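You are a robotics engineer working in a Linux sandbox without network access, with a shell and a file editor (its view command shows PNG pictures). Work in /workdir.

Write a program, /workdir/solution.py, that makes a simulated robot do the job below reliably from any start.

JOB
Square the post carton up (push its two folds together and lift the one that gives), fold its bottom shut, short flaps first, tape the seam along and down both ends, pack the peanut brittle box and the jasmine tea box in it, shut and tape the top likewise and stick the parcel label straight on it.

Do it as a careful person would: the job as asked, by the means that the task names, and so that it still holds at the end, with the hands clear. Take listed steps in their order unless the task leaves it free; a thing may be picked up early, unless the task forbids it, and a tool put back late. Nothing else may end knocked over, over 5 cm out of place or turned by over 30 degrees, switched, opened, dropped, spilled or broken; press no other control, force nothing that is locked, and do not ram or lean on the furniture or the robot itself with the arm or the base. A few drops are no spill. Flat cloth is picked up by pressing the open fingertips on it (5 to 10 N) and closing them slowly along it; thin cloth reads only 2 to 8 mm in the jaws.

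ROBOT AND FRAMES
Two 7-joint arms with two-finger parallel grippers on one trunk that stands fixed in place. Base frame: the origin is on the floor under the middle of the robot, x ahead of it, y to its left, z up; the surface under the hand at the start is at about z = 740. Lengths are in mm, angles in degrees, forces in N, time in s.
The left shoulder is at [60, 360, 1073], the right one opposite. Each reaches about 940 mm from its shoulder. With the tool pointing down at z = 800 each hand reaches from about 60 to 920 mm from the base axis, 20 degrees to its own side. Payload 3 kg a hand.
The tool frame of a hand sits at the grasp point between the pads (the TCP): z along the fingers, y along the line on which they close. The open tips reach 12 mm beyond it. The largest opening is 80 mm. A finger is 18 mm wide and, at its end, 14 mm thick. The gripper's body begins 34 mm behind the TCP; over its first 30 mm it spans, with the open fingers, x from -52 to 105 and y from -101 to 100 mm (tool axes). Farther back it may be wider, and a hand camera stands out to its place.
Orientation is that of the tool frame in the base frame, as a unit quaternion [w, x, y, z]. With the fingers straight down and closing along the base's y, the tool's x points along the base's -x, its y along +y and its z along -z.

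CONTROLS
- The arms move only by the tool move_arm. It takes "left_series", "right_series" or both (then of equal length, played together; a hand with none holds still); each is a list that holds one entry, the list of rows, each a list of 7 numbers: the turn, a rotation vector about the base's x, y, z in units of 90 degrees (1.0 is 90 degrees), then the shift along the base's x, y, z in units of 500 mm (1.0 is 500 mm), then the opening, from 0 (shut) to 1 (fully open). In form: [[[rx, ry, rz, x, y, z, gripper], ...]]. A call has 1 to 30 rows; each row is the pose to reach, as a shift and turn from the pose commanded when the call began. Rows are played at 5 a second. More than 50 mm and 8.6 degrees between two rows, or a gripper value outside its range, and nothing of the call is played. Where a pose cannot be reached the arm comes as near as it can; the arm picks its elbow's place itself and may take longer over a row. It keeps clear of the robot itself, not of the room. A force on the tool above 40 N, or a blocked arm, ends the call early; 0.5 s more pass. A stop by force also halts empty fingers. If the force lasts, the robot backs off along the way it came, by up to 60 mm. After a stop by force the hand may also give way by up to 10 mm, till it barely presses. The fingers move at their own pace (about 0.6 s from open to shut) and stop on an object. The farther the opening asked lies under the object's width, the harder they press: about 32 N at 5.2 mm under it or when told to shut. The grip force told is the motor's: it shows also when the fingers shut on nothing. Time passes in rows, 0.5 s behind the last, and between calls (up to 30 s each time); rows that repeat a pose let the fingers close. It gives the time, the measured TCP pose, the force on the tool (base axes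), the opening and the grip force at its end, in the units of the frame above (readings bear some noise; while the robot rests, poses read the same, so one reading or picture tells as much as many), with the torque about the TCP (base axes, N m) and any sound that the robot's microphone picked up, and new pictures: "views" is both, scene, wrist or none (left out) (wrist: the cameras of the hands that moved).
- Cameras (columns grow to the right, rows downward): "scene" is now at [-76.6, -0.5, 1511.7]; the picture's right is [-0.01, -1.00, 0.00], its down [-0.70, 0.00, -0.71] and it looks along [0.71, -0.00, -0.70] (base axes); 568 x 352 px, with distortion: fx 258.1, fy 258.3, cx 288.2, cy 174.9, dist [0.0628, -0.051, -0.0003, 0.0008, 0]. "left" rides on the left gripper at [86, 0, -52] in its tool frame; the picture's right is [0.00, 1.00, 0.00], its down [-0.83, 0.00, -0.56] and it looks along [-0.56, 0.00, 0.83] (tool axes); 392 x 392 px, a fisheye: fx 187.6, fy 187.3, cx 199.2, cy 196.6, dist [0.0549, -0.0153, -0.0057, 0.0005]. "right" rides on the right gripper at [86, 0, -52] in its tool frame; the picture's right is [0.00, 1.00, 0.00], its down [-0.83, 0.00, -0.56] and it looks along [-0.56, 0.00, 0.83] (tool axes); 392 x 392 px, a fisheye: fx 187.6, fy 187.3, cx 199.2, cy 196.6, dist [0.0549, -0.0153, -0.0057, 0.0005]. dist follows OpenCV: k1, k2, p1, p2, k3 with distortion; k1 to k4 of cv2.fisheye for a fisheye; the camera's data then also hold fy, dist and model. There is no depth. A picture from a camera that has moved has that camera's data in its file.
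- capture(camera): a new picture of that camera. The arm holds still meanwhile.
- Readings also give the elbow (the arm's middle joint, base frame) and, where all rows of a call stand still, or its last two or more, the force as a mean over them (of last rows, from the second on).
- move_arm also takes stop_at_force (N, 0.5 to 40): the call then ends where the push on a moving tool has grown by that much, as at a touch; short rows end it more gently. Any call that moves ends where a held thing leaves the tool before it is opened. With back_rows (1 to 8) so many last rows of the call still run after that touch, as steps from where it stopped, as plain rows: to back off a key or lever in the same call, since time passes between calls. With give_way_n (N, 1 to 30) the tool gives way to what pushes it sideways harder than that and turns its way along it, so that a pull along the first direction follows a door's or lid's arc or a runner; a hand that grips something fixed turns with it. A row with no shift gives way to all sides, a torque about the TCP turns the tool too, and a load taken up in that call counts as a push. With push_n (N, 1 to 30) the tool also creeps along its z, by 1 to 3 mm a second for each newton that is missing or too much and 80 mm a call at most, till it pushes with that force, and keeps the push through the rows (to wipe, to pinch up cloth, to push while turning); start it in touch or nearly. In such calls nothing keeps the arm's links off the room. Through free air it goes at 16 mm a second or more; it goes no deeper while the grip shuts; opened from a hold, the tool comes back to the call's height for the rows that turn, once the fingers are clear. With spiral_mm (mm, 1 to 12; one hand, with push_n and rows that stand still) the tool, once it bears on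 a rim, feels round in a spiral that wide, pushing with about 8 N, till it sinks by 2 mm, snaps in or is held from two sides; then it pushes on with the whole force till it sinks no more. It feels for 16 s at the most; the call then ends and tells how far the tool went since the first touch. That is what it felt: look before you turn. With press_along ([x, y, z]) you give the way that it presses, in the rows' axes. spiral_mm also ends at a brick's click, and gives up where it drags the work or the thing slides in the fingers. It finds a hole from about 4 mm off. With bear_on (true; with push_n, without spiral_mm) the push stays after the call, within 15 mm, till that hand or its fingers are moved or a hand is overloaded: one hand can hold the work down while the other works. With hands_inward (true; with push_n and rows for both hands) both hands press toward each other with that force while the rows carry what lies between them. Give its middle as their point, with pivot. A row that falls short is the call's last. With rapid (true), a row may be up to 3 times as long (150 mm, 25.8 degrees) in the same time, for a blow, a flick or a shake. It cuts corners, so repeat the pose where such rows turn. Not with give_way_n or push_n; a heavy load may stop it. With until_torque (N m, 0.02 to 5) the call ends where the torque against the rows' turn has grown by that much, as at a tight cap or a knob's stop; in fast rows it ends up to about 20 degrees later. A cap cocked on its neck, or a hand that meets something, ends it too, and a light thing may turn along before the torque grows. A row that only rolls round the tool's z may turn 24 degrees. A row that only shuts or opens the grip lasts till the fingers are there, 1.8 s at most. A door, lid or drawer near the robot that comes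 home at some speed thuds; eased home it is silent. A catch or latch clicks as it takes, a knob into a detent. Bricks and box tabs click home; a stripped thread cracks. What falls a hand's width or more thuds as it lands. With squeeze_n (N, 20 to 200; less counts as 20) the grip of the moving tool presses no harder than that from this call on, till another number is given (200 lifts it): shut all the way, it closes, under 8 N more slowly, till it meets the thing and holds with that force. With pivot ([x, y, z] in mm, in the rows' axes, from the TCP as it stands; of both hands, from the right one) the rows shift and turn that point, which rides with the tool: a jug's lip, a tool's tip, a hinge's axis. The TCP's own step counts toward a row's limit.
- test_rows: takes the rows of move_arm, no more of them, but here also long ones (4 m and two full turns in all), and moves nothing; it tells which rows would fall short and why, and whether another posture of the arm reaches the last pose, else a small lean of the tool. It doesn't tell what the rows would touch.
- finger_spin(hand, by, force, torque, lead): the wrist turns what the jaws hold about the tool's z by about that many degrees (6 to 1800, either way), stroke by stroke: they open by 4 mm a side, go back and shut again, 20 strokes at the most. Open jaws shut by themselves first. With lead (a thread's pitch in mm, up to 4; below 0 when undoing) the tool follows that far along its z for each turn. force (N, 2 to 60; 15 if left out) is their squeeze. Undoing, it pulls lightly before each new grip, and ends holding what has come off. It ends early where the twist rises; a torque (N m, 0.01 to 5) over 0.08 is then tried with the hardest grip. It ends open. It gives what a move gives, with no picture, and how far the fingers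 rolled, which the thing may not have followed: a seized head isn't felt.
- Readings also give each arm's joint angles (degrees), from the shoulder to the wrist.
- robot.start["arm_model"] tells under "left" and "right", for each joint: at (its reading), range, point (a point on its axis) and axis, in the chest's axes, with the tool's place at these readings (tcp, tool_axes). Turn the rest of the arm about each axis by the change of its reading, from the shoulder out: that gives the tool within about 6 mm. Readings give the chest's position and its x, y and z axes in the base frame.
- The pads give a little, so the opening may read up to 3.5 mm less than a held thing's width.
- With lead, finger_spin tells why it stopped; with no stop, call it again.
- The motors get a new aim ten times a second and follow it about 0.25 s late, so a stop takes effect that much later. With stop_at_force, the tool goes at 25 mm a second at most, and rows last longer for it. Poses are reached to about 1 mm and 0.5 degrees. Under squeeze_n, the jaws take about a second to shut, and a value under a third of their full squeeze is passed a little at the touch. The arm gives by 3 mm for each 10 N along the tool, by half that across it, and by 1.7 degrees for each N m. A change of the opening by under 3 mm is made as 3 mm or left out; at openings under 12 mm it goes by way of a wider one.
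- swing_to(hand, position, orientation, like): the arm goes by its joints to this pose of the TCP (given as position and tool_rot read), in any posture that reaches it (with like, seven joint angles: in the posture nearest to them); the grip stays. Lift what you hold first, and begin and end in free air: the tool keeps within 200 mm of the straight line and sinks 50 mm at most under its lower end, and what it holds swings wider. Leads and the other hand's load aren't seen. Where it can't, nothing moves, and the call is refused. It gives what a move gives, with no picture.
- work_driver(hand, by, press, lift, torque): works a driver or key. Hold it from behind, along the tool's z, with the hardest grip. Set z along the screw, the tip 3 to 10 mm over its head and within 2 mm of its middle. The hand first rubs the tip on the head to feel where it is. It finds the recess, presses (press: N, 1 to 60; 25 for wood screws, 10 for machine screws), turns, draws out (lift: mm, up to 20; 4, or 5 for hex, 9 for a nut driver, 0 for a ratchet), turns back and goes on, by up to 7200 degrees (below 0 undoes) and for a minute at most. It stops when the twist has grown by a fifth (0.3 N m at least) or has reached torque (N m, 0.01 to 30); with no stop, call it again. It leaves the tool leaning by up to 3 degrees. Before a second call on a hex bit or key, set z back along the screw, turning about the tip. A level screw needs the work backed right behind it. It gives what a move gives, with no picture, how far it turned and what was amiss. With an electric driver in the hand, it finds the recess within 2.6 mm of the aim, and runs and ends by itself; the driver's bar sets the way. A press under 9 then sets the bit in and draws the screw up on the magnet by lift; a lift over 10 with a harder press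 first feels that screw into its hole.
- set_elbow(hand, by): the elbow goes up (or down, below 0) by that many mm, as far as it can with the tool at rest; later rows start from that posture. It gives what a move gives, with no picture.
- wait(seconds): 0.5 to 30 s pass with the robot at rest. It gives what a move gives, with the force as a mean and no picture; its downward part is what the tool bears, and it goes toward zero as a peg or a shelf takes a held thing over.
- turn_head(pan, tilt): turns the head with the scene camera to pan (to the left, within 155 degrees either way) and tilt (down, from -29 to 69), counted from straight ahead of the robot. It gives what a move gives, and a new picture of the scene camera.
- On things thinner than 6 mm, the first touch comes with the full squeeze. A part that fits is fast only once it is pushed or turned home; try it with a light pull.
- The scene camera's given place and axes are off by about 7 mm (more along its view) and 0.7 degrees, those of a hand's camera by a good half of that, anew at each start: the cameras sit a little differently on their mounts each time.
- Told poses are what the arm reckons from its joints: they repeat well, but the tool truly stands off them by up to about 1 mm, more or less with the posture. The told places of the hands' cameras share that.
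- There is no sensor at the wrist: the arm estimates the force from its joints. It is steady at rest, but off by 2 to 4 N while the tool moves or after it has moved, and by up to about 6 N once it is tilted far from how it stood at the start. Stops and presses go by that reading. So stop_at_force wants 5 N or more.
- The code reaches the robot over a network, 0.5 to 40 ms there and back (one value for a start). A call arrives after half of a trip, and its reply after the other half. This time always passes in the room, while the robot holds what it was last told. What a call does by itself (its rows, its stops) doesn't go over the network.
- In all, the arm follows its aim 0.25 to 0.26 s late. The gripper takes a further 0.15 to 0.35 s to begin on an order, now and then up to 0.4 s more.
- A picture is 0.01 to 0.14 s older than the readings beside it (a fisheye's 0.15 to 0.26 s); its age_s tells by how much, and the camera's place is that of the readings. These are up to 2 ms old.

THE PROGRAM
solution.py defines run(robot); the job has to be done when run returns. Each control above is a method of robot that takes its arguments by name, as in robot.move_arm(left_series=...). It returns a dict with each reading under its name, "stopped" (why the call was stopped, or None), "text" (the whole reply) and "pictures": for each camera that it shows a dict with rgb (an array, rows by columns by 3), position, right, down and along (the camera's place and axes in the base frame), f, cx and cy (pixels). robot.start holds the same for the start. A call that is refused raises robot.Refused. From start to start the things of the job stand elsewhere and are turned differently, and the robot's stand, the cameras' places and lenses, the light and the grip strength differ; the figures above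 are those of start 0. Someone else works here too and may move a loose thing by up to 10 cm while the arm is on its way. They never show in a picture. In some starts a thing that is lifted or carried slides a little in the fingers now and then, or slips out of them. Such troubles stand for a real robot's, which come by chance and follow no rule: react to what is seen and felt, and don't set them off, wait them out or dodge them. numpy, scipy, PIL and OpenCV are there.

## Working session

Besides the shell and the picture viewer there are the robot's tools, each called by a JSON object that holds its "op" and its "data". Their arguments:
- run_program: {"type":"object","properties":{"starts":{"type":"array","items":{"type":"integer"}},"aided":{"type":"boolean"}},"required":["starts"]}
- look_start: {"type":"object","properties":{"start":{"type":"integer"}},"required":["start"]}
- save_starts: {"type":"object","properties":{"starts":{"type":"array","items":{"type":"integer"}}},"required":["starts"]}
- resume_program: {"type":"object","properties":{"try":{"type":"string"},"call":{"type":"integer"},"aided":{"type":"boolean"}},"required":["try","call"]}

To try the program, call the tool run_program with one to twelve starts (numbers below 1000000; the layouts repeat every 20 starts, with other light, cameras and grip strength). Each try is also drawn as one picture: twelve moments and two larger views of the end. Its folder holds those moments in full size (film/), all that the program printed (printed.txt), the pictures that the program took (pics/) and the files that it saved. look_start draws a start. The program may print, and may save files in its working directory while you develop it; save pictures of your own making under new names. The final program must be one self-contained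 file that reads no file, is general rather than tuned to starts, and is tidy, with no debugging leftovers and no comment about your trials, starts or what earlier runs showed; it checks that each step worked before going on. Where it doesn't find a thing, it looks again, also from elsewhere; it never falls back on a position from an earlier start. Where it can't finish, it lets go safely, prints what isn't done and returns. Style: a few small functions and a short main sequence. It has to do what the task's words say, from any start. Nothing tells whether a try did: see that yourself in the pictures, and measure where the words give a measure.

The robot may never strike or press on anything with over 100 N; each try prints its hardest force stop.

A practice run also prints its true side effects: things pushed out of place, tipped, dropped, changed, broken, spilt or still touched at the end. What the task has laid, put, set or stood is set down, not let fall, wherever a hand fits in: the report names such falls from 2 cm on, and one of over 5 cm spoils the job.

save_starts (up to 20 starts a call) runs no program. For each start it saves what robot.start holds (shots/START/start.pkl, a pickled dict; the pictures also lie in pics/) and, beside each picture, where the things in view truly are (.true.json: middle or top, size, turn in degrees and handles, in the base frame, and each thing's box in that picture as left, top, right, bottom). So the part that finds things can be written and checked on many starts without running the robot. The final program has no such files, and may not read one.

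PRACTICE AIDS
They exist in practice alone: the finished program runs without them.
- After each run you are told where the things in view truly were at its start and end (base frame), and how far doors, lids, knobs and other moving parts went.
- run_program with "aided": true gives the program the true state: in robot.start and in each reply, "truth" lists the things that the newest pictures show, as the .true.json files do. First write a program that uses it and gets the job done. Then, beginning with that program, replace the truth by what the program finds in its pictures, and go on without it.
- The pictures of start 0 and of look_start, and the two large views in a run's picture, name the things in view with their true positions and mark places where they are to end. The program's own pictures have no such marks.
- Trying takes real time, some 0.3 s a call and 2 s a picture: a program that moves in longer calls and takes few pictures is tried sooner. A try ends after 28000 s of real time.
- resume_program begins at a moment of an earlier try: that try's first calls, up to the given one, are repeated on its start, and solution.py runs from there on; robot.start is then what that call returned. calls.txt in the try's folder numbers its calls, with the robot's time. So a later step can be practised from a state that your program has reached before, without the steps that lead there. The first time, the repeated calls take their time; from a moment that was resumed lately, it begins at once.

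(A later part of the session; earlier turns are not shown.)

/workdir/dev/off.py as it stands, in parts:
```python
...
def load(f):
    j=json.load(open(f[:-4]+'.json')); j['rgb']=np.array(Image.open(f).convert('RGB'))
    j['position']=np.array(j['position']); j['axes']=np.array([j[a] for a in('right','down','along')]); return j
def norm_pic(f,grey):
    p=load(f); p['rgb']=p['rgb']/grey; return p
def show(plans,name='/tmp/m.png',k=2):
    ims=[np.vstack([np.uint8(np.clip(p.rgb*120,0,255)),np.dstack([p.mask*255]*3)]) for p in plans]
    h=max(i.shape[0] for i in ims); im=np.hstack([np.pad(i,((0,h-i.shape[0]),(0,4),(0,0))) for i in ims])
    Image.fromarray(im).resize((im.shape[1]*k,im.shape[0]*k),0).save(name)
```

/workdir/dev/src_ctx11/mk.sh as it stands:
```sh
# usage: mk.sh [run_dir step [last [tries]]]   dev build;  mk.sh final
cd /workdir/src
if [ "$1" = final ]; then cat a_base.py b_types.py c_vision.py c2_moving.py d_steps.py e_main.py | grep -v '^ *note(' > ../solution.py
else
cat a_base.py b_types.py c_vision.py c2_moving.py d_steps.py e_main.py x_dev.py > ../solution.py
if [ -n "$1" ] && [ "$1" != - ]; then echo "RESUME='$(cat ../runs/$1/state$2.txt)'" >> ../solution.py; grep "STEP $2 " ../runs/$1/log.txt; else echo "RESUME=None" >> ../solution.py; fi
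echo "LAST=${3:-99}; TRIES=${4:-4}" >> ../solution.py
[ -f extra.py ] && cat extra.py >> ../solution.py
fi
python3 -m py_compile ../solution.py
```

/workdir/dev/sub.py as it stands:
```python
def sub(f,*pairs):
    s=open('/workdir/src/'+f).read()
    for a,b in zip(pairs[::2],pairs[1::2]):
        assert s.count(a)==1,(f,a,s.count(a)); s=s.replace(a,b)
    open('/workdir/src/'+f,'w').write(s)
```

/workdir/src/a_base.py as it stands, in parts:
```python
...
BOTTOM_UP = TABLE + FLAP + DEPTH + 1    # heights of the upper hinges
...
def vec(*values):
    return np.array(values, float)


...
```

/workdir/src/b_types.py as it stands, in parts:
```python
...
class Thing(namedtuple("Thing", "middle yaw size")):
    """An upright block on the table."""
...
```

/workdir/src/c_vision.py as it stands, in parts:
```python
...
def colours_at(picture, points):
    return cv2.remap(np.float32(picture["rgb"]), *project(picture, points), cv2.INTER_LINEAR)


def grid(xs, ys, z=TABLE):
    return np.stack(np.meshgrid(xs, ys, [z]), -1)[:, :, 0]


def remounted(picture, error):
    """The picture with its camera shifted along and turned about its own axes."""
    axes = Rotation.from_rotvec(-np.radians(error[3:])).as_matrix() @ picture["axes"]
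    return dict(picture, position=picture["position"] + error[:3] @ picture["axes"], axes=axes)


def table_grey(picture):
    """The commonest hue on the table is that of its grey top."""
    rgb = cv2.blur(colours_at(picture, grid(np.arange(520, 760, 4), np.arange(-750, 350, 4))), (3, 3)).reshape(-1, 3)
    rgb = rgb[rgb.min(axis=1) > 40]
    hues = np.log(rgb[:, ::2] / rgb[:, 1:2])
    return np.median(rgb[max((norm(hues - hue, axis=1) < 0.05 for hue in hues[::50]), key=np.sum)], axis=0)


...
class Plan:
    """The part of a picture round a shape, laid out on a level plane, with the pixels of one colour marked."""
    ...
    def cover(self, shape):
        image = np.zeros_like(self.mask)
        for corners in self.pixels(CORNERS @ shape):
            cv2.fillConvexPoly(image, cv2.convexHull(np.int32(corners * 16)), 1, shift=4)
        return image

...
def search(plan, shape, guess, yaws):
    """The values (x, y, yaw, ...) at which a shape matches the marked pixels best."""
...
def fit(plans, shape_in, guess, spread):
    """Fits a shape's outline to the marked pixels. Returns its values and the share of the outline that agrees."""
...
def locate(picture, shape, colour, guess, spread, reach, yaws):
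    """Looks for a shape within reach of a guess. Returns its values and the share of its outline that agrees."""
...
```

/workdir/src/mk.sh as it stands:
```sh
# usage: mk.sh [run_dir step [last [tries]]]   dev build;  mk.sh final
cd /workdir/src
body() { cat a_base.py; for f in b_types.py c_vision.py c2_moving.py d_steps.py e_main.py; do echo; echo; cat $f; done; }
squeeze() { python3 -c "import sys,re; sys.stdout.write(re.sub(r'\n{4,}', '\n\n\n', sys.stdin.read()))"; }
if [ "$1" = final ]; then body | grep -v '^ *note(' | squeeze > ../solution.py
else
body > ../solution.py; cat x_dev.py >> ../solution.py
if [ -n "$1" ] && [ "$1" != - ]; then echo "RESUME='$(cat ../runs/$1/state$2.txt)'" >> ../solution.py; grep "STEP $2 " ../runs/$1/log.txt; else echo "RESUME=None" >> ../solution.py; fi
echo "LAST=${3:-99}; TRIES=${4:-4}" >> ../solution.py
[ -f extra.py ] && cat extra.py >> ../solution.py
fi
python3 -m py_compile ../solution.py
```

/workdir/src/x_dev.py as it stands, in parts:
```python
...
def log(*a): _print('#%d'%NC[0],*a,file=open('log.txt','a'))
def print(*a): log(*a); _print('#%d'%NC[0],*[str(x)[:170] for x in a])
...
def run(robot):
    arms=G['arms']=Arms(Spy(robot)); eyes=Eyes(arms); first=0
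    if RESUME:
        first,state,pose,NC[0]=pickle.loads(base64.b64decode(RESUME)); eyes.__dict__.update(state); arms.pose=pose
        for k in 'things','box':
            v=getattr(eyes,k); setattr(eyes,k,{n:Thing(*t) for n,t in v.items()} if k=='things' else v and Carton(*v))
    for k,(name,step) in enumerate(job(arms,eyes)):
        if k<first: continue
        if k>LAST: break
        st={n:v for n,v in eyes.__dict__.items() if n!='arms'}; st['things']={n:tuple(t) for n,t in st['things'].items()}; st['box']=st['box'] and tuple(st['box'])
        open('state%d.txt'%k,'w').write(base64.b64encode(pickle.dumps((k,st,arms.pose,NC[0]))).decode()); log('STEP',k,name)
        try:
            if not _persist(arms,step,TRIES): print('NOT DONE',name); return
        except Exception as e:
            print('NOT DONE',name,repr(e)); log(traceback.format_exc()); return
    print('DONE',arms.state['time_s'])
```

```bash
cd /workdir/runs; cat 101_start113/log.txt; ls 101_start113/pics; ls 100_start113/pics | head -20; grep -v "  see" 101_start112/log.txt; cd ../dev; python3 - <<'E'
from sub import sub
sub('x_dev.py', "st['box']=st['box'] and tuple(st['box'])", "st['box']=st['box'] and tuple(st['box']); st['gun_home']=st['gun_home'] and tuple(st['gun_home'])",
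"        for k in 'things','box':", "        eyes.gun_home=eyes.gun_home and Thing(*eyes.gun_home)\n        for k in 'things','box':")
E
cat mont.py ver.py off.py
```

```text
#0 STEP 0 look round
#6   see card radi [ 617.1 -370.     3.5    2. ] 1.00 [[571.0, -302.0, -87.0]]
#19   see card fish [ 699.6 -498.9    8.     2. ] 0.09 [[571.0, -302.0, -87.0]]
#19   cal [-4.  -0.7  2.6  0.  -0.2 -0. ] [ 697.3 -512.5    9.7    2. ] 0.07
#19 Backing off: the flat carton is not to be seen
#20 NOT DONE look round
000_left.json
000_left.png
000_right.json
000_right.png
000_scene.json
000_scene.png
001_scene.json
001_scene.png
007_scene.json
007_scene.png
008_left.json
008_left.png
009_right.json
009_right.png
012_right.json
012_right.png
016_right.json
016_right.png
019_right.json
019_right.png
000_left.json
000_left.png
000_right.json
000_right.png
000_scene.json
000_scene.png
001_scene.json
001_scene.png
007_scene.json
007_scene.png
008_left.json
008_left.png
009_right.json
009_right.png
012_right.json
012_right.png
016_right.json
016_right.png
019_right.json
019_right.png
#0 STEP 0 look round
#19   cal [-2.4  1.2  5.7  0.  -0.   0.1] [ 602.1 -253.2   -5.3    2.1] 1.00
#30   cal [ 2.7 -0.9  6.2 -0.3  0.3 -0.1] [ 602.2 -253.2   -5.3    2.2] 0.96
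#31   cal [-1.2 -4.5  5.  -0.2 -0.3 -0.1] [ 602.2 -253.2   -5.3    2.2] 1.00
#32 STEP 1 move the gun out of the way
#36 STEP 2 make room for the work
#36 work {'bottom': (array([ 595., -240.,    0.]), np.float64(7.0)), 'top': (array([ 595., -240.,    0.]), np.float64(7.0))}
#43 STEP 3 square the carton up
#82 STEP 4 stand it bottom up
#99 STEP 5 shut and tape the bottom
#170 gun (array([-30.5,  17.8,   0.3]), 0) 22.0 20.0
#172 sag 35.62753036437247 0.8344143025181835
#192 gun (array([-31.6,  15.8,   1.4]), 90) 22.8 20.6
#207 taped -1 2.155323
#207 taped -1 1.8226709
#210 taped 1 2.4511614
#210 taped 1 1.5126436
#210 DONE 429.2
import sys
from PIL import Image
# mont.py out cols scale rot files...
out,cols,sc,rot=sys.argv[1],int(sys.argv[2]),float(sys.argv[3]),int(sys.argv[4]); fs=sys.argv[5:]
ims=[Image.open(f).convert('RGB') for f in fs]
ims=[(i.rotate(rot) if i.width==i.height else i) for i in ims]
ims=[i.resize((int(i.width*sc),int(i.height*sc)),Image.LANCZOS) for i in ims]
w=max(i.width for i in ims);h=max(i.height for i in ims)
M=Image.new('RGB',(w*cols,h*((len(ims)+cols-1)//cols)))
for k,i in enumerate(ims): M.paste(i,((k%cols)*w,(k//cols)*h))
M.save(out)
# montage of each run's tape checks (bottom near/far, top near/far) and last label look
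import sys,glob,json,numpy as np
from PIL import Image,ImageDraw
ds=sorted(x for p in sys.argv[1:] for x in glob.glob('/workdir/runs/%s*'%p)); W=150; H=100; cells=[]
def wall(f):
    a=np.array(Image.open(f).convert('RGB').crop((139,108,259,178)).resize((W,H),Image.BICUBIC),float)
    return Image.fromarray(np.uint8(np.clip(a*150/a[35:50,35:115,0].mean(),0,255)))
for d in ds:
    fs=sorted(glob.glob(d+'/pics/*_right.png')); J=[json.load(open(f[:-4]+'.json')) for f in fs]; row=[]
    tp=[i for i,j in enumerate(J) if abs(j['right'][1])>0.9 and abs(j['along'][2]+0.83)<0.03 and j['position'][1]>-420 and j['position'][2]>1080 and i>6]
    for i in tp[:2]+tp[-2:]: row.append(wall(fs[i]))
    row.append(Image.open(fs[-1]).crop((165,85,335,198)).resize((W,H))); cells.append((d.split('start')[1]+' n%d'%len(tp),row))
im=Image.new('RGB',(W*10+10,H*((len(cells)+1)//2)))
for k,(n,row) in enumerate(cells):
    for i,c in enumerate(row): im.paste(c,((k%2)*(5*W+10)+i*W,k//2*H))
    ImageDraw.Draw(im).text(((k%2)*(5*W+10)+2,k//2*H+2),n,fill=(255,255,0))
im.save('/tmp/m.png')
import sys,glob,json,pickle,base64,re
import numpy as np
from PIL import Image
exec(''.join(open('/workdir/src/'+f).read() for f in 'a_base.py b_types.py c_vision.py c2_moving.py'.split()))
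np.set_printoptions(precision=2,suppress=True,linewidth=200)
def load(f):
    j=json.load(open(f[:-4]+'.json')); j['rgb']=np.array(Image.open(f).convert('RGB'))
    j['position']=np.array(j['position']); j['axes']=np.array([j[a] for a in('right','down','along')]); return j
def norm_pic(f,grey):
    p=load(f); p['rgb']=p['rgb']/grey; return p
def show(plans,name='/tmp/m.png',k=2):
    ims=[np.vstack([np.uint8(np.clip(p.rgb*120,0,255)),np.dstack([p.mask*255]*3)]) for p in plans]
    h=max(i.shape[0] for i in ims); im=np.hstack([np.pad(i,((0,h-i.shape[0]),(0,4),(0,0))) for i in ims])
    Image.fromarray(im).resize((im.shape[1]*k,im.shape[0]*k),0).save(name)
```

```bash
cd /workdir/runs; python3 ../dev/mont.py /tmp/m.png 5 0.8 0 10{0,1}_start113/pics/{009_right,012_right,016_right,019_right,008_left}.png; head -22 100_start113/calls.txt; head -22 101_start113/calls.txt; cat 101_start113/joints.txt | cut -c1-200
```

```text
1 1.1 s turn_head
2 2.0 s move_arm
3 4.5 s swing_to
4 5.4 s move_arm
5 6.8 s swing_to
6 6.9 s capture
7 7.2 s capture
8 7.3 s capture
9 9.0 s swing_to
10 10.1 s move_arm
11 10.2 s capture
12 11.8 s swing_to
13 12.9 s move_arm
14 12.9 s capture
15 14.7 s swing_to
16 15.8 s move_arm
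17 15.9 s capture
18 17.0 s move_arm
19 19.5 s swing_to
20 22.3 s swing_to
21 23.5 s move_arm
22 23.5 s capture
1 1.1 s turn_head
2 2.0 s move_arm
3 4.5 s swing_to
4 5.4 s move_arm
5 6.7 s swing_to
6 6.7 s capture
7 7.0 s capture
8 7.2 s capture
9 9.0 s swing_to
10 10.1 s move_arm
11 10.2 s capture
12 11.8 s swing_to
13 12.9 s move_arm
14 12.9 s capture
15 14.5 s swing_to
16 15.6 s move_arm
17 15.7 s capture
18 16.8 s move_arm
19 19.3 s swing_to
20 21.6 s wait
1 turn_head L [26, 20, 5, 99, -2, 60, 32] [619, 26, 1014] F[0, 0, 0] w80.0 R [-11, -13, 0, 142, 0, 51, -10] [497, -442, 1019] F[0, 0, 0] w80.0  
2 move_arm L [26, 17, 5, 92, -1, 70, 31] [619, 26, 1090] F[0, -1, 0] w80.0 R [-11, -13, 0, 142, 0, 51, -10] [497, -442, 1019] F[0, 0, 0] w80.0  
3 swing_to L [2, -43, 2, 150, 1, 73, 3] [380, 330, 1119] F[0, -2, 1] w80.0 R [-11, -13, 0, 142, 0, 51, -10] [497, -441, 1019] F[0, 0, 1] w80.0  
4 move_arm L [2, -43, 2, 150, 1, 73, 3] [380, 329, 1119] F[0, -1, 1] w80.0 R [-11, -18, 0, 135, 0, 62, -10] [497, -442, 1089] F[0, 0, 0] w80.0  
5 swing_to L [2, -43, 2, 150, 1, 73, 3] [380, 329, 1119] F[-1, -1, 0] w80.0 R [-30, -32, -1, 142, 0, 69, -31] [379, -560, 1119] F[0, 0, -1] w80.0  
9 swing_to L [2, -43, 2, 150, 1, 73, 3] [379, 330, 1119] F[0, -1, 0] w80.0 R [-19, -8, 29, 142, -32, 41, -29] [537, -314, 991] F[1, 1, -1] w80.0  
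10 move_arm L [2, -43, 2, 150, 1, 73, 3] [379, 329, 1119] F[0, 0, -1] w80.0 R [-19, -8, 29, 142, -32, 40, -30] [537, -315, 990] F[0, 1, -2] w80.0  
12 swing_to L [2, -43, 2, 150, 1, 73, 3] [380, 329, 1119] F[-1, -1, 0] w80.0 R [-5, 0, 4, 129, 0, 53, 0] [571, -369, 1004] F[-1, 0, 0] w80.0  
13 move_arm L [2, -43, 2, 150, 1, 73, 3] [379, 330, 1119] F[-1, -1, 0] w80.0 R [-5, 0, 4, 129, 0, 53, 0] [571, -368, 1005] F[0, 0, 0] w80.0  
15 swing_to L [2, -43, 2, 150, 1, 73, 3] [379, 329, 1119] F[-1, 0, 0] w80.0 R [14, -8, -27, 142, 32, 41, 29] [535, -422, 990] F[-2, 0, 0] w80.0  
16 move_arm L [2, -43, 2, 150, 1, 73, 3] [379, 329, 1119] F[0, 0, 0] w80.0 R [14, -8, -27, 142, 32, 41, 29] [535, -422, 990] F[-1, 0, -1] w80.0  
18 move_arm L [2, -43, 2, 150, 1, 73, 3] [380, 329, 1119] F[0, 0, 0] w80.0 R [11, -17, -24, 136, 21, 53, 41] [535, -423, 1090] F[-1, 0, -2] w80.0  
19 swing_to L [2, -43, 2, 150, 1, 73, 3] [379, 330, 1119] F[0, -1, 0] w80.0 R [-30, -32, -1, 142, 0, 69, -31] [379, -559, 1120] F[-1, 2, 0] w80.0  
20 wait L [2, -43, 2, 150, 1, 73, 3] [379, 329, 1119] F[0, -1, 0] w80.0 R [-30, -32, -1, 142, 0, 69, -31] [379, -559, 1120] F[-1, 2, 0] w80.0  
```

View /tmp/m.png

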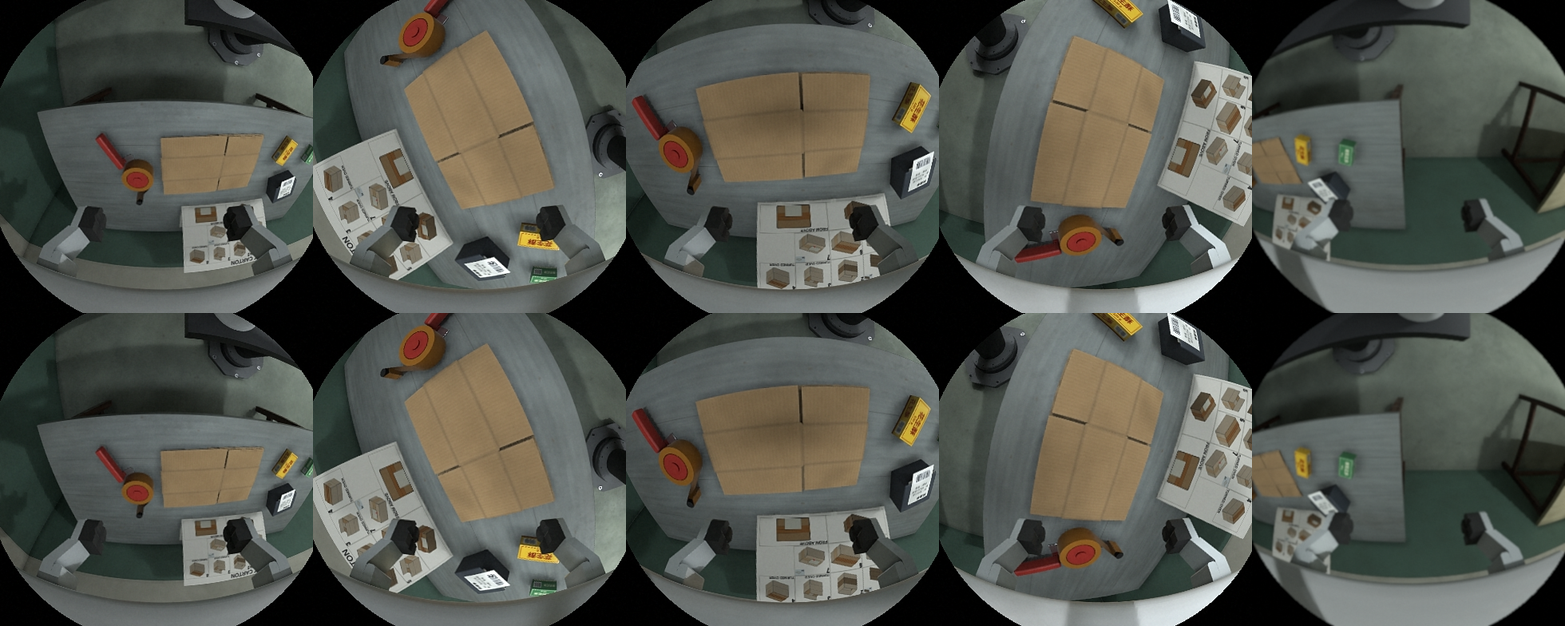

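```bash
cd /workdir/dev; cat > /tmp/g.py <<'E'
exec(open('/workdir/dev/off.py').read())
def parts(picture):
    rgb = cv2.blur(colours_at(picture, grid(np.arange(520, 760, 4), np.arange(-750, 350, 4))), (3, 3)).reshape(-1, 3)
    rgb = rgb[rgb.min(axis=1) > 40]
    hues = np.log(rgb[:, ::2] / rgb[:, 1:2])
    c=[(norm(hues - hue, axis=1) < 0.05) for hue in hues[::50]]
    n=np.array([x.sum() for x in c]); H=hues[::50]; w=H[:,0]-H[:,1]
    a=np.argmax(np.where(w<0.45,n,0)); b=np.argmax(np.where(w>=0.45,n,0))
    return '%5d %5.2f |%5d %5.2f'%(n[a],w[a],n[b],w[b])
for d in sorted(glob.glob('/workdir/runs/099*')+glob.glob('/workdir/runs/10[01]*')):
    print(d[-12:],'   '.join(parts(load(sorted(glob.glob(d+'/pics/00[5-9]_%s.png'%c)+glob.glob(d+'/pics/01*_%s.png'%c))[0])) for c in('scene','left','right')))
E
python3 /tmp/g.py
```

```text
099_start100  9036 -0.09 |  119  1.03    7446 -0.02 | 3996  0.45    9053  0.01 | 4201  0.45
099_start101 10931  0.01 | 2332  0.45    9737  0.03 | 2253  0.45   10233  0.05 | 2431  0.46
099_start102  8034 -0.02 | 4855  0.48    7205  0.01 | 4672  0.49    7498  0.01 | 4653  0.46
099_start103  7556 -0.06 | 5022  0.45    5650 -0.03 | 5170  0.45    7052 -0.05 | 4843  0.45
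099_start104  8851  0.08 | 3983  0.57    6366  0.16 | 4021  0.62    8693  0.08 | 3625  0.56
099_start105  8276  0.04 | 5263  0.49    6005 -0.00 | 5207  0.46    7753  0.06 | 5223  0.50
099_start106  8411 -0.10 |   36  1.06    6000 -0.06 | 4669  0.45    7490 -0.06 | 4726  0.45
099_start107  8710  0.02 | 4898  0.45    5392 -0.02 | 4694  0.45    8503 -0.04 |   97  0.66
099_start108 10070 -0.01 | 3885  0.45    7545  0.04 | 3946  0.47    9614  0.05 | 3439  0.48
099_start109 10173  0.01 | 3518  0.49    7325  0.08 | 3819  0.55    8533  0.02 | 3630  0.50
099_start110  8680  0.09 | 4035  0.56    6259  0.09 | 4359  0.55    7553  0.06 | 3954  0.54
099_start111  8954  0.07 | 4764  0.52    6289  0.12 | 4916  0.59    7271  0.13 | 4944  0.59
100_start112  8130 -0.00 | 4827  0.46    5658  0.08 | 5049  0.51    6845  0.03 | 4869  0.47
100_start113  6593 -0.02 | 5208  0.48    5619 -0.03 | 4931  0.46    5601 -0.03 | 5534  0.45
100_start114  8350 -0.00 | 4222  0.48    6760 -0.03 | 4481  0.48    7008 -0.10 |  167  1.16
100_start115  7858 -0.12 |   70  1.14    6275 -0.08 | 4307  0.46    6382 -0.10 |  162  1.09
100_start116  8755  0.03 | 4817  0.49    5789  0.12 | 5264  0.58    6895  0.09 | 5250  0.56
100_start117  8844  0.07 | 3732  0.57    6866  0.10 | 3474  0.55    7730  0.06 | 4270  0.55
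100_start118  8847 -0.02 | 5105  0.47    6475 -0.03 | 5071  0.45    7854  0.02 | 4961  0.50
100_start119  7533 -0.01 | 5062  0.45    5806  0.03 | 5682  0.52    6595  0.08 | 5275  0.56
100_start121 10926 -0.02 | 2219  0.46    9410  0.09 | 2378  0.56    9715  0.01 | 2460  0.47
100_start129  9133 -0.03 | 3892  0.45    6647 -0.06 |   40  0.84    8107 -0.02 | 3617  0.46
100_start130  8586  0.11 | 3960  0.62    6856  0.06 | 3804  0.55    7826 -0.03 | 3818  0.45
100_start137  9188  0.06 | 3825  0.55    7108  0.03 | 3700  0.50    8619  0.05 | 3991  0.49
101_start112  8154 -0.01 | 4841  0.45    5680  0.07 | 5073  0.52    6835  0.03 | 4891  0.47
101_start113  6599  0.00 | 5192  0.49    5612 -0.04 | 4958  0.45    5579  0.43 | 5540  0.45
101_start129  9119 -0.03 | 3896  0.45    6875 -0.05 |   44  1.17    8337 -0.03 | 3671  0.45
```

```bash
cd /workdir/dev; python3 - <<'E'
from sub import sub
sub('c_vision.py', '''    """The commonest hue on the table is that of its grey top."""''', '''    """The commonest hue on the table is that of its grey top; warm hues, like the card's, count less."""''',
'''    return np.median(rgb[max((norm(hues - hue, axis=1) < 0.05 for hue in hues[::50]), key=np.sum)], axis=0)''',
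'''    grey = max(hues[::50], key=lambda hue: np.sum(norm(hues - hue, axis=1) < 0.05) * np.exp(2 * (hue[1] - hue[0])))
    return np.median(rgb[norm(hues - grey, axis=1) < 0.05], axis=0)''')
E
cat > /tmp/g.py <<'E'
exec(open('/workdir/dev/off.py').read())
W=[]
for d in sorted(glob.glob('/workdir/runs/099*')+glob.glob('/workdir/runs/10[01]*')):
    g=[table_grey(load(sorted(glob.glob(d+'/pics/00[5-9]_%s.png'%c)+glob.glob(d+'/pics/01*_%s.png'%c))[0])) for c in('scene','left','right')]
    W.append([np.log(x[0]/x[2]) for x in g]+[x[1] for x in g])
print(np.array(W).T)
E
python3 /tmp/g.py; cd ../src; sh mk.sh - 0 5 1
```

```text
[[ -0.12  -0.    -0.01  -0.08   0.09  -0.    -0.13  -0.02  -0.04  -0.01   0.07   0.03  -0.05  -0.03  -0.02  -0.16  -0.     0.09   0.    -0.05  -0.07  -0.08   0.08   0.07  -0.05  -0.03  -0.08]
 [ -0.07   0.02  -0.01  -0.06   0.14  -0.03  -0.09  -0.05   0.     0.07   0.07   0.09   0.03  -0.06  -0.04  -0.12   0.09   0.08  -0.05   0.03   0.06  -0.08   0.04   0.03   0.03  -0.06  -0.08]
 [ -0.04   0.05  -0.02  -0.07   0.11   0.03  -0.06  -0.08   0.03   0.01   0.05   0.11  -0.01  -0.07  -0.12  -0.14   0.06   0.08   0.03   0.09  -0.01  -0.06  -0.04   0.06  -0.01  -0.07  -0.06]
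 [124.86 166.01 131.44 116.55 137.14 124.44 126.36 129.8  141.48 115.3  118.99 122.96 116.1   84.19 113.01 126.38 128.3  142.01 136.12 115.48 110.29 123.38  76.47 146.37 116.04  84.21 123.93]
 [138.73 204.14 121.21 107.47 154.56 111.09 141.35 161.51 157.6  120.   133.51 126.36 122.1  100.38 111.78 125.75 126.08 147.46 110.85 140.49 113.45 144.69 106.21 142.75 122.12 100.35 144.98]
 [141.1  183.18 142.13 109.98 152.59 148.32 118.48 149.34 156.92 108.81 128.17 149.02 145.91 110.74 120.85 148.49 103.38 159.17 135.63 155.98 127.52 142.92 116.99 186.11 145.92 110.88 142.64]]
```

{"op": "run_program", "data": {"starts": [129,113], "aided": true}}

```text
start 129: the program ran to its end; ended at 432 s after 221 calls; force stops 0; side effects: none; picture: runs/102_start129/film.png
truly, at the start (base frame, mm): post carton middle [569.0, -109.0, 742.0], turned -100.0 degrees; peanut brittle box middle [418.0, 150.0, 758.0], turned 177.0 degrees; post carton inside top [525.0, -101.0, 818.0], turned -100.0 degrees; jasmine tea box middle [502.0, 292.0, 760.0], turned -157.0 degrees; parcel label middle [584.0, 135.0, 815.0], turned -94.0 degrees; label feeder middle [609.0, 134.0, 777.0], turned -94.0 degrees; leaflet middle [824.0, -150.0, 873.0], turned -92.0 degrees; post carton front top flap middle [656.0, -125.0, 742.0], turned to 0.0 degrees (shut 90.0, open 0.0); post carton left top flap middle [659.0, -90.0, 748.0], turned to 0.0 degrees (shut 90.0, open 0.0); post carton left wall middle [575.0, -74.0, 748.0], turned to 2.0 degrees (shut 90.0, open 0.0); post carton back top flap middle [630.0, -272.0, 751.0], turned to 0.0 degrees (shut 90.0, open 0.0); post carton back wall middle [542.0, -256.0, 751.0], turned to 178.0 degrees (shut 90.0, open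 0.0); post carton left bottom flap middle [492.0, -59.0, 748.0], turned to 0.0 degrees (shut 90.0, open 0.0); post carton front bottom flap middle [482.0, -93.0, 742.0], turned to 0.0 degrees (shut 90.0, open 0.0); post carton back bottom flap middle [455.0, -241.0, 751.0], turned to 0.0 degrees (shut 90.0, open 0.0); red tape gun middle [499.0, -435.0, 769.0], turned -6.0 degrees
truly, at the end (base frame, mm): post carton middle [566.0, -314.0, 866.0], turned 7.0 degrees; peanut brittle box middle [418.0, 150.0, 758.0], turned 177.0 degrees; post carton inside top [557.0, -237.0, 911.0], turned 7.0 degrees; jasmine tea box middle [502.0, 292.0, 760.0], turned -157.0 degrees; parcel label middle [584.0, 135.0, 815.0], turned -94.0 degrees; red tape gun middle [504.0, -604.0, 769.0], turned -6.0 degrees; post carton left bottom flap middle [484.0, -246.0, 913.0], turned to 90.0 degrees (shut 90.0, open 0.0); post carton front bottom flap middle [561.0, -276.0, 917.0], turned to 90.2 degrees (shut 90.0, open 0.0); post carton left wall middle [446.0, -251.0, 866.0], turned to 89.8 degrees (shut 90.0, open 0.0); post carton back bottom flap middle [552.0, -199.0, 916.0], turned to 90.3 degrees (shut 90.0, open 0.0)
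truly, parts that move: post carton front top flap turns from 90 (shut) to 0 (open) degrees: 0 at the start, -16.7 to 3.3 on the way, -3.6 at the end; post carton left top flap turns from 90 (shut) to 0 (open) degrees: 0 at the start, 0 to 0.3 on the way, 0.3 at the end; post carton left wall turns from 90 (shut) to 0 (open) degrees: 2 at the start, 2 to 132.9 on the way, 89.8 at the end; post carton back top flap turns from 90 (shut) to 0 (open) degrees: 0 at the start, -1.5 to 19.2 on the way, 8 at the end; post carton back wall turns from 90 (shut) to 0 (open) degrees: 178 at the start, 47.1 to 178 on the way, 90.2 at the end; post carton left bottom flap turns from 90 (shut) to 0 (open) degrees: 0 at the start, 0 to 120.6 on the way, 90 at the end; post carton front bottom flap turns from 90 (shut) to 0 (open) degrees: 0 at the start, -1.5 to 90.3 on the way, 90.2 at the end; post carton back bottom flap turns from 90 (shut) to 0 (open) degrees: 0 at the start, -2.1 to 90.4 on the way, 90.3 at the end
#219 Backing off: the tape has not taken
#221 NOT DONE shut and tape the bottom

start 113: the program ran to its end; ended at 484 s after 238 calls; force stops 0; side effects: none; picture: runs/102_start113/film.png
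truly, at the start (base frame, mm): post carton middle [616.0, -299.0, 742.0], turned -87.0 degrees; peanut brittle box middle [540.0, -72.0, 758.0], turned -21.0 degrees; post carton inside top [571.0, -302.0, 818.0], turned -87.0 degrees; jasmine tea box middle [554.0, 116.0, 760.0], turned -18.0 degrees; parcel label middle [695.0, -13.0, 815.0], turned -69.0 degrees; label feeder middle [719.0, -4.0, 777.0], turned -69.0 degrees; post carton back bottom flap middle [536.0, -454.0, 751.0], turned to 0.0 degrees (shut 90.0, open 0.0); post carton back wall middle [625.0, -449.0, 751.0], turned to 178.0 degrees (shut 90.0, open 0.0); post carton front bottom flap middle [527.0, -304.0, 742.0], turned to 0.0 degrees (shut 90.0, open 0.0); post carton left bottom flap middle [529.0, -269.0, 748.0], turned to 0.0 degrees (shut 90.0, open 0.0); post carton back top flap middle [713.0, -443.0, 751.0], turned to 0.0 degrees (shut 90.0, open 0.0); post carton left wall middle [614.0, -264.0, 748.0], turned to 2.0 degrees (shut 90.0, open 0.0); red tape gun middle [614.0, -665.0, 769.0], turned 27.0 degrees; post carton front top flap middle [705.0, -294.0, 742.0], turned to 0.0 degrees (shut 90.0, open 0.0); post carton left top flap middle [699.0, -259.0, 748.0], turned to 0.0 degrees (shut 90.0, open 0.0)
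truly, at the end (base frame, mm): post carton middle [619.0, -310.0, 866.0], turned 8.0 degrees; peanut brittle box middle [458.0, 39.0, 758.0], turned -20.0 degrees; post carton inside top [608.0, -234.0, 911.0], turned 8.0 degrees; jasmine tea box middle [554.0, 116.0, 760.0], turned -18.0 degrees; parcel label middle [695.0, -13.0, 815.0], turned -69.0 degrees; post carton right bottom flap middle [681.0, -224.0, 913.0], turned to 90.0 degrees (shut 90.0, open 0.0); post carton front bottom flap middle [613.0, -273.0, 917.0], turned to 90.2 degrees (shut 90.0, open 0.0); post carton back bottom flap middle [603.0, -196.0, 917.0], turned to 90.3 degrees (shut 90.0, open 0.0); post carton right wall middle [719.0, -219.0, 866.0], turned to 89.9 degrees (shut 90.0, open 0.0); post carton left bottom flap middle [535.0, -245.0, 913.0], turned to 90.0 degrees (shut 90.0, open 0.0); post carton back wall middle [597.0, -158.0, 866.0], turned to 90.1 degrees (shut 90.0, open 0.0); post carton right top flap middle [719.0, -219.0, 782.0], turned to -0.0 degrees (shut 90.0, open 0.0); post carton left wall middle [497.0, -250.0, 866.0], turned to 89.9 degrees (shut 90.0, open 0.0); leaflet middle [936.0, -253.0, 873.0], turned -88.0 degrees; post carton back top flap middle [597.0, -159.0, 778.0], turned to 1.2 degrees (shut 90.0, open 0.0); label feeder middle [719.0, -4.0, 777.0], turned -69.0 degrees
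truly, parts that move: post carton back bottom flap turns from 90 (shut) to 0 (open) degrees: 0 at the start, -2.1 to 90.3 on the way, 90.3 at the end; post carton back wall turns from 90 (shut) to 0 (open) degrees: 178 at the start, 46.7 to 178 on the way, 90.1 at the end; post carton front bottom flap turns from 90 (shut) to 0 (open) degrees: 0 at the start, -1.5 to 90.3 on the way, 90.2 at the end; post carton left bottom flap turns from 90 (shut) to 0 (open) degrees: 0 at the start, 0 to 120.8 on the way, 90 at the end; post carton back top flap turns from 90 (shut) to 0 (open) degrees: 0 at the start, -1.3 to 3.8 on the way, 1.2 at the end; post carton left wall turns from 90 (shut) to 0 (open) degrees: 2 at the start, 2 to 133.3 on the way, 89.9 at the end; post carton front top flap turns from 90 (shut) to 0 (open) degrees: 0 at the start, -0.1 to 2.4 on the way, 0.5 at the end; post carton left top flap turns from 90 (shut) to 0 (open) degrees: 0 at the start, 0 to 0 on the way, 0 at the end
#238 DONE 484.4
```

```bash
cd /workdir/runs; for d in 102_start129 102_start113; do grep -v "  see" $d/log.txt; done; awk '$1>=178 && $1<=206' 102_start129/joints.txt | cut -c1-230; grep "  see" 102_start129/log.txt | tail -6
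```

```text
#0 STEP 0 look round
#20   cal [ 0.7  3.2  0.5  0.2 -0.1  0. ] [ 556.2 -182.1  -10.6    2. ] 0.98
#32   cal [ 5.1 -1.8  0.5 -0.3 -0.1  0.3] [ 556.3 -182.   -10.5    1.9] 0.96
#33   cal [-6.1 -0.4  3.9 -0.3  0.9 -0.9] [ 556.3 -182.   -10.5    1.8] 0.95
#34 STEP 1 move the gun out of the way
#49 STEP 2 make room for the work
#49 work {'bottom': (array([ 565., -240.,    0.]), np.float64(9.5)), 'top': (array([ 535., -220.,    0.]), np.float64(13.0))}
#56 STEP 3 square the carton up
#95 STEP 4 stand it bottom up
#112 STEP 5 shut and tape the bottom
#183 gun (array([-30.4,  17.5,   0.3]), 0) 21.8 31.1
#185 sag 44.0 0.5747673808819564
#204 gun (array([-28.4,  27.6,  15.9]), 125) 30.4 30.7
#219 taped -1 2.408662
#219 taped -1 0.9904151
#219 Backing off: the tape has not taken
#221 NOT DONE shut and tape the bottom
#0 STEP 0 look round
#19   cal [-3.1  0.1  9.7  0.4 -0.4 -0.1] [ 618.6 -374.2    3.4    2. ] 1.00
#30   cal [ 1.9 -1.8  0.7 -0.2  0.4  0. ] [ 618.7 -374.2    3.4    2.2] 0.96
#31   cal [ 1.2  4.7  5.5  0.3  0.2 -0.2] [ 618.7 -374.2    3.4    2.1] 1.00
#32 STEP 1 move the gun out of the way
#36 STEP 2 make room for the work
#36 work {'bottom': (array([ 595., -240.,    0.]), np.float64(7.0)), 'top': (array([ 595., -240.,    0.]), np.float64(7.0))}
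#39 drag pea [-82.4 111.5   0. ] 0.0 [  0.   0. 773.] [ 0. -1.] 20
#45 goods (array([ 2.9,  0.5, 15. ]), 0) 50.1 7.1
#58 STEP 3 square the carton up
#97 STEP 4 stand it bottom up
#114 STEP 5 shut and tape the bottom
#199 gun (array([-33. ,  17. ,   0.3]), 1) 21.9 33.3
#201 sag 33.20754716981132 0.6482906906964314
#220 gun (array([-33.8,  16.9,   1.4]), 90) 22.1 33.1
#235 taped -1 2.5239859
#235 taped -1 1.892589
#238 taped 1 2.3624551
#238 taped 1 1.7608246
#238 DONE 484.4
178 move_arm L [96, 48, -44, 92, -28, 36, 96] [491, -249, 932] F[0, 3, 22] w40.3 R [-32, 25, 0, 138, 0, 16, -25] [466, -617, 769] F[0, -1, 0] w49.8  
179 move_arm L [96, 48, -44, 92, -28, 36, 96] [491, -249, 932] F[0, 3, 22] w40.3 R [-32, 25, 0, 138, 0, 16, -24] [467, -617, 769] F[-2, -1, 1] w21.8  
181 move_arm L [96, 48, -44, 92, -28, 36, 96] [491, -249, 932] F[1, 3, 22] w40.3 R [-32, 18, 0, 140, 0, 21, -24] [467, -618, 809] F[0, 0, -5] w21.8  
182 move_arm L [96, 48, -44, 92, -28, 36, 96] [491, -249, 932] F[1, 3, 22] w40.3 R [-32, 5, 0, 140, 0, 34, -25] [466, -617, 899] F[0, 0, -4] w21.8  
184 move_arm L [96, 48, -44, 92, -28, 36, 96] [491, -249, 932] F[0, 3, 21] w40.3 R [-33, 29, 12, 90, 69, 113, 47] [654, -391, 1144] F[2, -1, -7] w21.8  
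186 move_arm L [96, 48, -44, 92, -28, 36, 96] [491, -249, 932] F[0, 3, 21] w40.3 R [-19, 39, 16, 89, 73, 94, 42] [713, -222, 1043] F[0, -1, -7] w21.8  
187 move_arm L [96, 48, -44, 92, -28, 36, 96] [491, -249, 932] F[1, 3, 21] w40.3 R [-21, 36, 16, 95, 73, 94, 40] [690, -225, 1043] F[1, -1, -9] w21.8  
188 move_arm L [96, 48, -44, 92, -28, 36, 96] [491, -249, 932] F[1, 2, 21] w40.3 R [-24, 21, 17, 108, 75, 97, 28] [632, -231, 1102] F[0, 0, -3] w21.8  
189 move_arm L [96, 48, -44, 92, -28, 36, 96] [491, -249, 932] F[1, 2, 21] w40.3 R [-26, 15, 17, 117, 75, 98, 18] [590, -236, 1097] F[0, 0, -1] w21.8  
190 move_arm L [125, 18, -66, 126, -52, 38, 109] [414, -116, 1010] F[1, 2, 0] w40.3 R [-26, 15, 17, 117, 75, 99, 18] [591, -237, 1097] F[0, 0, 0] w21.8  
191 move_arm L [125, 18, -66, 126, -52, 38, 109] [414, -115, 1010] F[0, 2, 0] w79.9 R [-26, 15, 17, 117, 75, 99, 18] [591, -237, 1097] F[0, 0, 0] w21.8  
192 swing_to L [53, 17, -16, 113, 72, 35, -100] [564, -87, 1003] F[2, 3, -1] w79.9 R [-26, 15, 17, 117, 75, 98, 18] [591, -237, 1097] F[0, 0, 0] w21.8  
193 move_arm L [54, 33, -11, 98, 77, 31, -99] [574, -177, 944] F[2, 4, 0] w79.9 R [-26, 15, 17, 117, 75, 98, 18] [591, -237, 1097] F[0, 0, 0] w21.8  
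194 move_arm L [53, 34, -10, 98, 78, 31, -101] [575, -177, 933] F[1, 3, 5] w79.9 R [-26, 15, 17, 117, 75, 98, 18] [591, -237, 1097] F[0, 0, 0] w21.8  
195 move_arm L [53, 34, -10, 98, 79, 31, -102] [577, -177, 932] F[1, 3, 21] w79.9 R [-26, 15, 17, 117, 75, 98, 18] [590, -237, 1097] F[0, 0, -1] w21.8  
196 move_arm L [53, 34, -10, 98, 79, 31, -102] [577, -177, 932] F[1, 3, 21] w79.9 R [-30, -2, 13, 143, 71, 104, -7] [448, -254, 1075] F[2, -1, 1] w22.1  
197 move_arm L [52, 34, -10, 97, 79, 31, -102] [577, -177, 932] F[2, 4, 21] w79.9 R [-32, -13, 9, 157, 65, 109, -17] [357, -265, 1065] F[1, -1, -3] w22.1  
198 move_arm L [52, 34, -10, 97, 79, 31, -102] [577, -177, 932] F[2, 2, 21] w79.9 R [-35, -13, 7, 165, 58, 106, -49] [295, -272, 1014] F[-2, -2, 1] w22.1  
199 move_arm L [52, 34, -9, 97, 79, 31, -102] [577, -177, 932] F[2, 4, 20] w79.9 R [-34, 0, 6, 165, 56, 97, -78] [283, -274, 948] F[0, -1, 0] w23.4  
200 move_arm L [52, 34, -9, 97, 79, 31, -102] [577, -177, 932] F[2, 3, 21] w79.9 R [-33, 6, 7, 162, 57, 95, -71] [298, -273, 932] F[-1, -2, 5] w28.7  
201 move_arm L [52, 35, -9, 97, 79, 31, -102] [579, -175, 929] F[6, 6, 21] w79.2 R [-29, -3, 9, 153, 65, 104, -14] [375, -262, 1024] F[-4, -1, 10] w33.7  
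202 move_arm L [52, 35, -9, 97, 79, 31, -102] [576, -177, 928] F[2, 4, 20] w79.9 R [-30, -7, 7, 158, 63, 105, -16] [344, -267, 1022] F[3, -1, 8] w33.7  
203 move_arm L [52, 35, -9, 97, 79, 31, -102] [577, -177, 928] F[0, 4, 22] w79.9 R [-37, 3, 0, 137, 52, 116, 4] [398, -401, 1059] F[0, 0, -3] w30.4  
205 move_arm L [52, 35, -9, 97, 79, 31, -102] [577, -177, 928] F[2, 2, 22] w79.9 R [-33, -3, 1, 137, 0, 47, -25] [466, -618, 980] F[0, 0, -4] w27.1  
206 move_arm L [52, 35, -9, 97, 79, 31, -102] [577, -177, 928] F[0, 3, 23] w79.9 R [-35, 22, 2, 139, -4, 17, -22] [467, -618, 785] F[-2, 0, 0] w21.8  
#144   see card fish [ 569.8 -239.3    7.7   87.2    0.2   -1.6   69.5   68.6] 0.91 [[566.0, -241.0, 8.0], 0, -2, 65, 66]
#157   see card fish [ 562.  -238.8    7.    87.7   42.6   -0.5   98.1   92.7] 0.96 [[558.0, -239.0, 7.0], 44, -1, 84, 89]
#164   see card fish [ 558.9 -240.     6.7   89.5   37.5   43.6   97.6   95.3] 0.93 [[557.0, -241.0, 7.0], 38, 44, 87, 86]
#172   see card fish [ 572.9 -239.8    6.9   91.8   87.6   88.9   88.6   89.3] 0.65 [[558.0, -242.0, 7.0], 90, 90, 90, 90]
#176   see gun fish [ 501.5 -605.2   -6.8] 0.92 [ 500. -605.   -6.]
#216   see card fish [ 557.5 -236.2    6.7   89.8   87.2   88.6   86.7   88.6] 0.86 [[557.0, -237.0, 7.0], 90, 90, 90, 90]
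```

```bash
cd /workdir/runs; ls 102_start129/pics | tail -30 | tr '\n' ' '; for r in 09[0-9] 10[12]; do grep -h "see card" ${r}_*/log.txt 2>/dev/null | grep "90, 90, 90, 90\]" | awk '{print}' ; done | wc -l; python3 - <<'E'
import glob,re,numpy as np
rows=[]
for f in sorted(glob.glob('/workdir/runs/09[0-9]_*/log.txt')+glob.glob('/workdir/runs/10[0-9]_*/log.txt')):
    L=open(f).read().split('\n')
    for i,l in enumerate(L):
        if 'see card' in l and i+1<len(L) and 'see gun' in L[i+1] and '90, 90' in l:
            m=re.match(r'#(\d+)\s+see card \w+ \[(.*?)\] ([\d.]+) \[\[(.*?)\]',l)
            if not m: continue
            v=np.array(m[2].split(),float); t=np.array(m[4].split(','),float)
            if len(v)<8: continue
            prev=[x for x in L[:i] if 'see card' in x][-1]; pv=np.array(re.search(r'\[(.*?)\]',prev)[1].split(),float)
            print(f.split('/')[3],m[1],m[3],(v[:3]-t).round(1),'prev',(pv[:3]-t).round(1))
E
```

```text
148_right.json 148_right.png 156_right.json 156_right.png 164_right.json 164_right.png 172_right.json 172_right.png 174_right.json 174_right.png 189_right.json 189_right.png 197_right.json 197_right.png 206_right.json 206_right.png 210_right.json 210_right.png 214_right.json 214_right.png 218_right.json 218_right.png 220_right.json 220_right.png 242_right.json 242_right.png 255_right.json 255_right.png 258_right.json 258_right.png 173
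090_start40 186 0.98 [-0.4  0.8  0.1] prev [-0.8  0.9  0.5]
090_start40 457 0.95 [ -0.5   1.1 179.7] prev [ -0.4   1.  179.6]
090_start41 190 0.95 [-0.2 -0.1 -0.4] prev [-0.1  0.6 -0.2]
090_start41 441 0.95 [  0.3  -0.7 179.4] prev [  0.3   0.2 179.4]
090_start42 156 0.95 [-0.4  0.9 -0.4] prev [-0.6  1.9 -0.3]
090_start42 405 0.93 [ -0.3   0.7 179.7] prev [ -0.5   1.2 179.9]
090_start43 156 0.96 [ 0.7 -0.8  0.3] prev [-0.2  1.   0.2]
090_start43 404 0.97 [  0.5  -1.3 180.6] prev [  0.4  -0.5 180.3]
090_start44 155 0.97 [-0.6  0.1 -0.7] prev [-0.6  0.5 -0.6]
090_start44 422 0.96 [ -0.3   0.7 180.1] prev [ -0.4   0.9 180.1]
090_start45 154 0.94 [ 0.8 -1.1  0.1] prev [ 0.  -1.6  0.2]
090_start45 401 0.94 [  0.6  -1.2 180. ] prev [ -0.6   0.2 179.5]
090_start47 202 0.96 [-1.8  0.4 -0.1] prev [-2.4  0.2  0.1]
090_start47 450 0.94 [ -1.3   0.7 180.8] prev [ -0.9   1.1 180.7]
090_start48 161 0.95 [ 0.1  1.4 -0.1] prev [-0.2  0.8  0.1]
090_start48 200 0.88 [0.6 0.7 0. ] prev [ 0.2  0.7 -0.1]
090_start48 239 0.90 [1.1 1.6 0.1] prev [0.3 1.5 0.1]
090_start48 262 0.90 [1.3 1.3 0.2] prev [ 0.8  1.3 -0.1]
090_start49 180 0.97 [0.2 0.7 0.3] prev [-0.7  0.5  0.4]
090_start49 428 0.97 [0.000e+00 1.000e-01 1.802e+02] prev [ 4.000e-01 -1.000e-01  1.805e+02]
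097_start46 169 0.72 [ 1.6  0.  -0.6] prev [ 1.5 -0.2 -0.3]
097_start46 417 0.71 [  2.   -0.2 180. ] prev [  1.7   0.  180.1]
097_start48 156 0.71 [ 0.4  0.9 -0.4] prev [ 0.9  2.4 -0.2]
097_start48 403 0.71 [ -0.2   1.  179.6] prev [1.000e-01 1.000e+00 1.797e+02]
097_start50 169 0.69 [1.  1.2 0.4] prev [0.9 2.9 0.3]
097_start50 417 0.69 [  0.9   0.6 180.3] prev [  1.5   1.  180.1]
097_start52 154 0.72 [ 1.1  0.7 -0.2] prev [0.4 1.3 0. ]
097_start52 401 0.72 [1.0e+00 1.0e-01 1.8e+02] prev [  0.3   0.  180.2]
097_start53 169 0.73 [-1.  -0.9  0.8] prev [-1.   0.9  0.4]
097_start53 417 0.71 [ -1.6  -0.2 180.6] prev [ -0.9   0.  180.4]
097_start54 154 0.74 [ 1.4 -1.4  0.5] prev [1.6 0.4 0.1]
097_start54 403 0.69 [  2.3  -1.9 180.1] prev [  2.9  -1.5 180. ]
097_start55 169 0.72 [-0.6 -0.6 -0.1] prev [-1.3  0.4  0. ]
097_start55 417 0.73 [ -0.7  -0.5 180.2] prev [ -1.4  -0.5 180.1]
097_start56 171 0.67 [ 0.3 -1.2  0.1] prev [-0.2 -1.  -0.3]
097_start56 417 0.72 [  0.8  -0.8 179.6] prev [  0.2  -0.4 179.5]
097_start57 186 0.72 [ 1.2 -1.  -0.3] prev [ 1.1 -0.8 -0.1]
097_start57 435 0.70 [  1.1   0.2 180.4] prev [  0.5  -0.4 180.5]
097_start58 171 0.72 [1.3 0.1 0. ] prev [1.9 0.9 0. ]
097_start58 419 0.72 [  0.4  -0.2 179.5] prev [  1.   -0.3 179.6]
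097_start59 169 0.72 [-1.1 -1.1  0.2] prev [-1.5  1.  -0.1]
097_start59 417 0.68 [ -1.2  -1.8 180. ] prev [ -1.7  -1.1 180. ]
098_start51 154 0.73 [-0.3 -1.2 -0.5] prev [-1.4  1.7 -0.6]
098_start51 401 0.70 [  0.2  -1.4 179.9] prev [ 1.000e-01 -1.200e+00  1.798e+02]
101_start112 159 0.73 [ 1.  -1.  -0.5] prev [ 0.5  0.2 -0.5]
102_start113 188 0.76 [-1.4  0.5  0.7] prev [-1.4  2.   0.2]
102_start129 172 0.65 [14.9  2.2 -0.1] prev [ 0.9  2.  -0.3]
```

```bash
cd /workdir/dev; cat reg2.py; cat > /tmp/g.py <<'E'
exec(open('/workdir/dev/off.py').read())
d='/workdir/runs/102_start129'
k,st,pose,nc=pickle.loads(base64.b64decode(open(d+'/state5.txt').read()))
import os
for n in 197,206:
    p=remounted(norm_pic(d+'/pics/%d_right.png'%n,st['grey']['right']),st['mount']['right'])
    sh=partial(standing_shape,BOTTOM_UP); g=vec(558.9,-240,6.7,89.5,90,90,90,90); sp=vec(30,30,10,3,10,10,10,10)
    print(locate(p,sh,'card',g,sp,130,6.7+np.arange(-40,41,4)))
    plan=Plan(p,sh(*g),'card',70,1.0)
    print(fit([plan],lambda _,v:sh(*v),g,sp))
    if n==197: P=plan; im=P.rgb.copy(); 
    c=P.cover(sh(*g)); 
P.rgb[cv2.morphologyEx(c,cv2.MORPH_GRADIENT,np.ones((2,2)))>0]=(0,0,2)
show([P,plan],k=1)
E
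python3 /tmp/g.py
```

```text
exec(open('/workdir/dev/off.py').read())
K=KINDS[PEANUT]; bl=K.blocks+np.outer((1,0,0,0),Z*BOARD); A=[];P=[]
for d in sorted(glob.glob('/workdir/runs/09[078]_*')):
    try: k,st,_,n=pickle.loads(base64.b64decode(open(d+'/state11.txt').read()))
    except Exception: continue
    box=Carton(*st['box']); res=[]
    for f in sorted(glob.glob(d+'/pics/*_right.png')):
        j=json.load(open(f[:-4]+'.json')); pos=j['position']
        if abs(pos[0]-box.middle[0]+90)<12 and pos[2]<1150 and abs(pos[1]-box.middle[1])<60 and abs(j['right'][1]/j['right'][0]-np.tan(np.radians(box.yaw)))<0.04:
            p=remounted(norm_pic(f,st['grey']['right']),st['mount']['right'])
            v,q=locate(p,partial(placed,bl),K.colour,vec(*box.middle[:2],0),LOOSE,90,K.yaws); res.append(round(float(q),2))
    if len(res)>=4: A.append(res[0]); P.append(res[-3])
print('absent',sorted(A)); print('present',sorted(P))
(array([ 558.88, -239.87,    6.76,   89.48,   37.48,   43.49,   94.39,   94.51]), np.float64(0.9259259259259259))
(array([ 559.06, -239.51,    6.49,   89.21,   90.  ,   90.  ,   90.  ,   90.  ]), np.float64(0.8))
(array([ 572.73, -239.69,    6.66,   92.  ,   86.02,   88.18,   88.24,   89.2 ]), np.float64(0.6752136752136753))
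(array([ 558.22, -241.73,    6.96,   89.34,   90.  ,   90.  ,   90.  ,   90.  ]), np.float64(0.6388888888888888))
```

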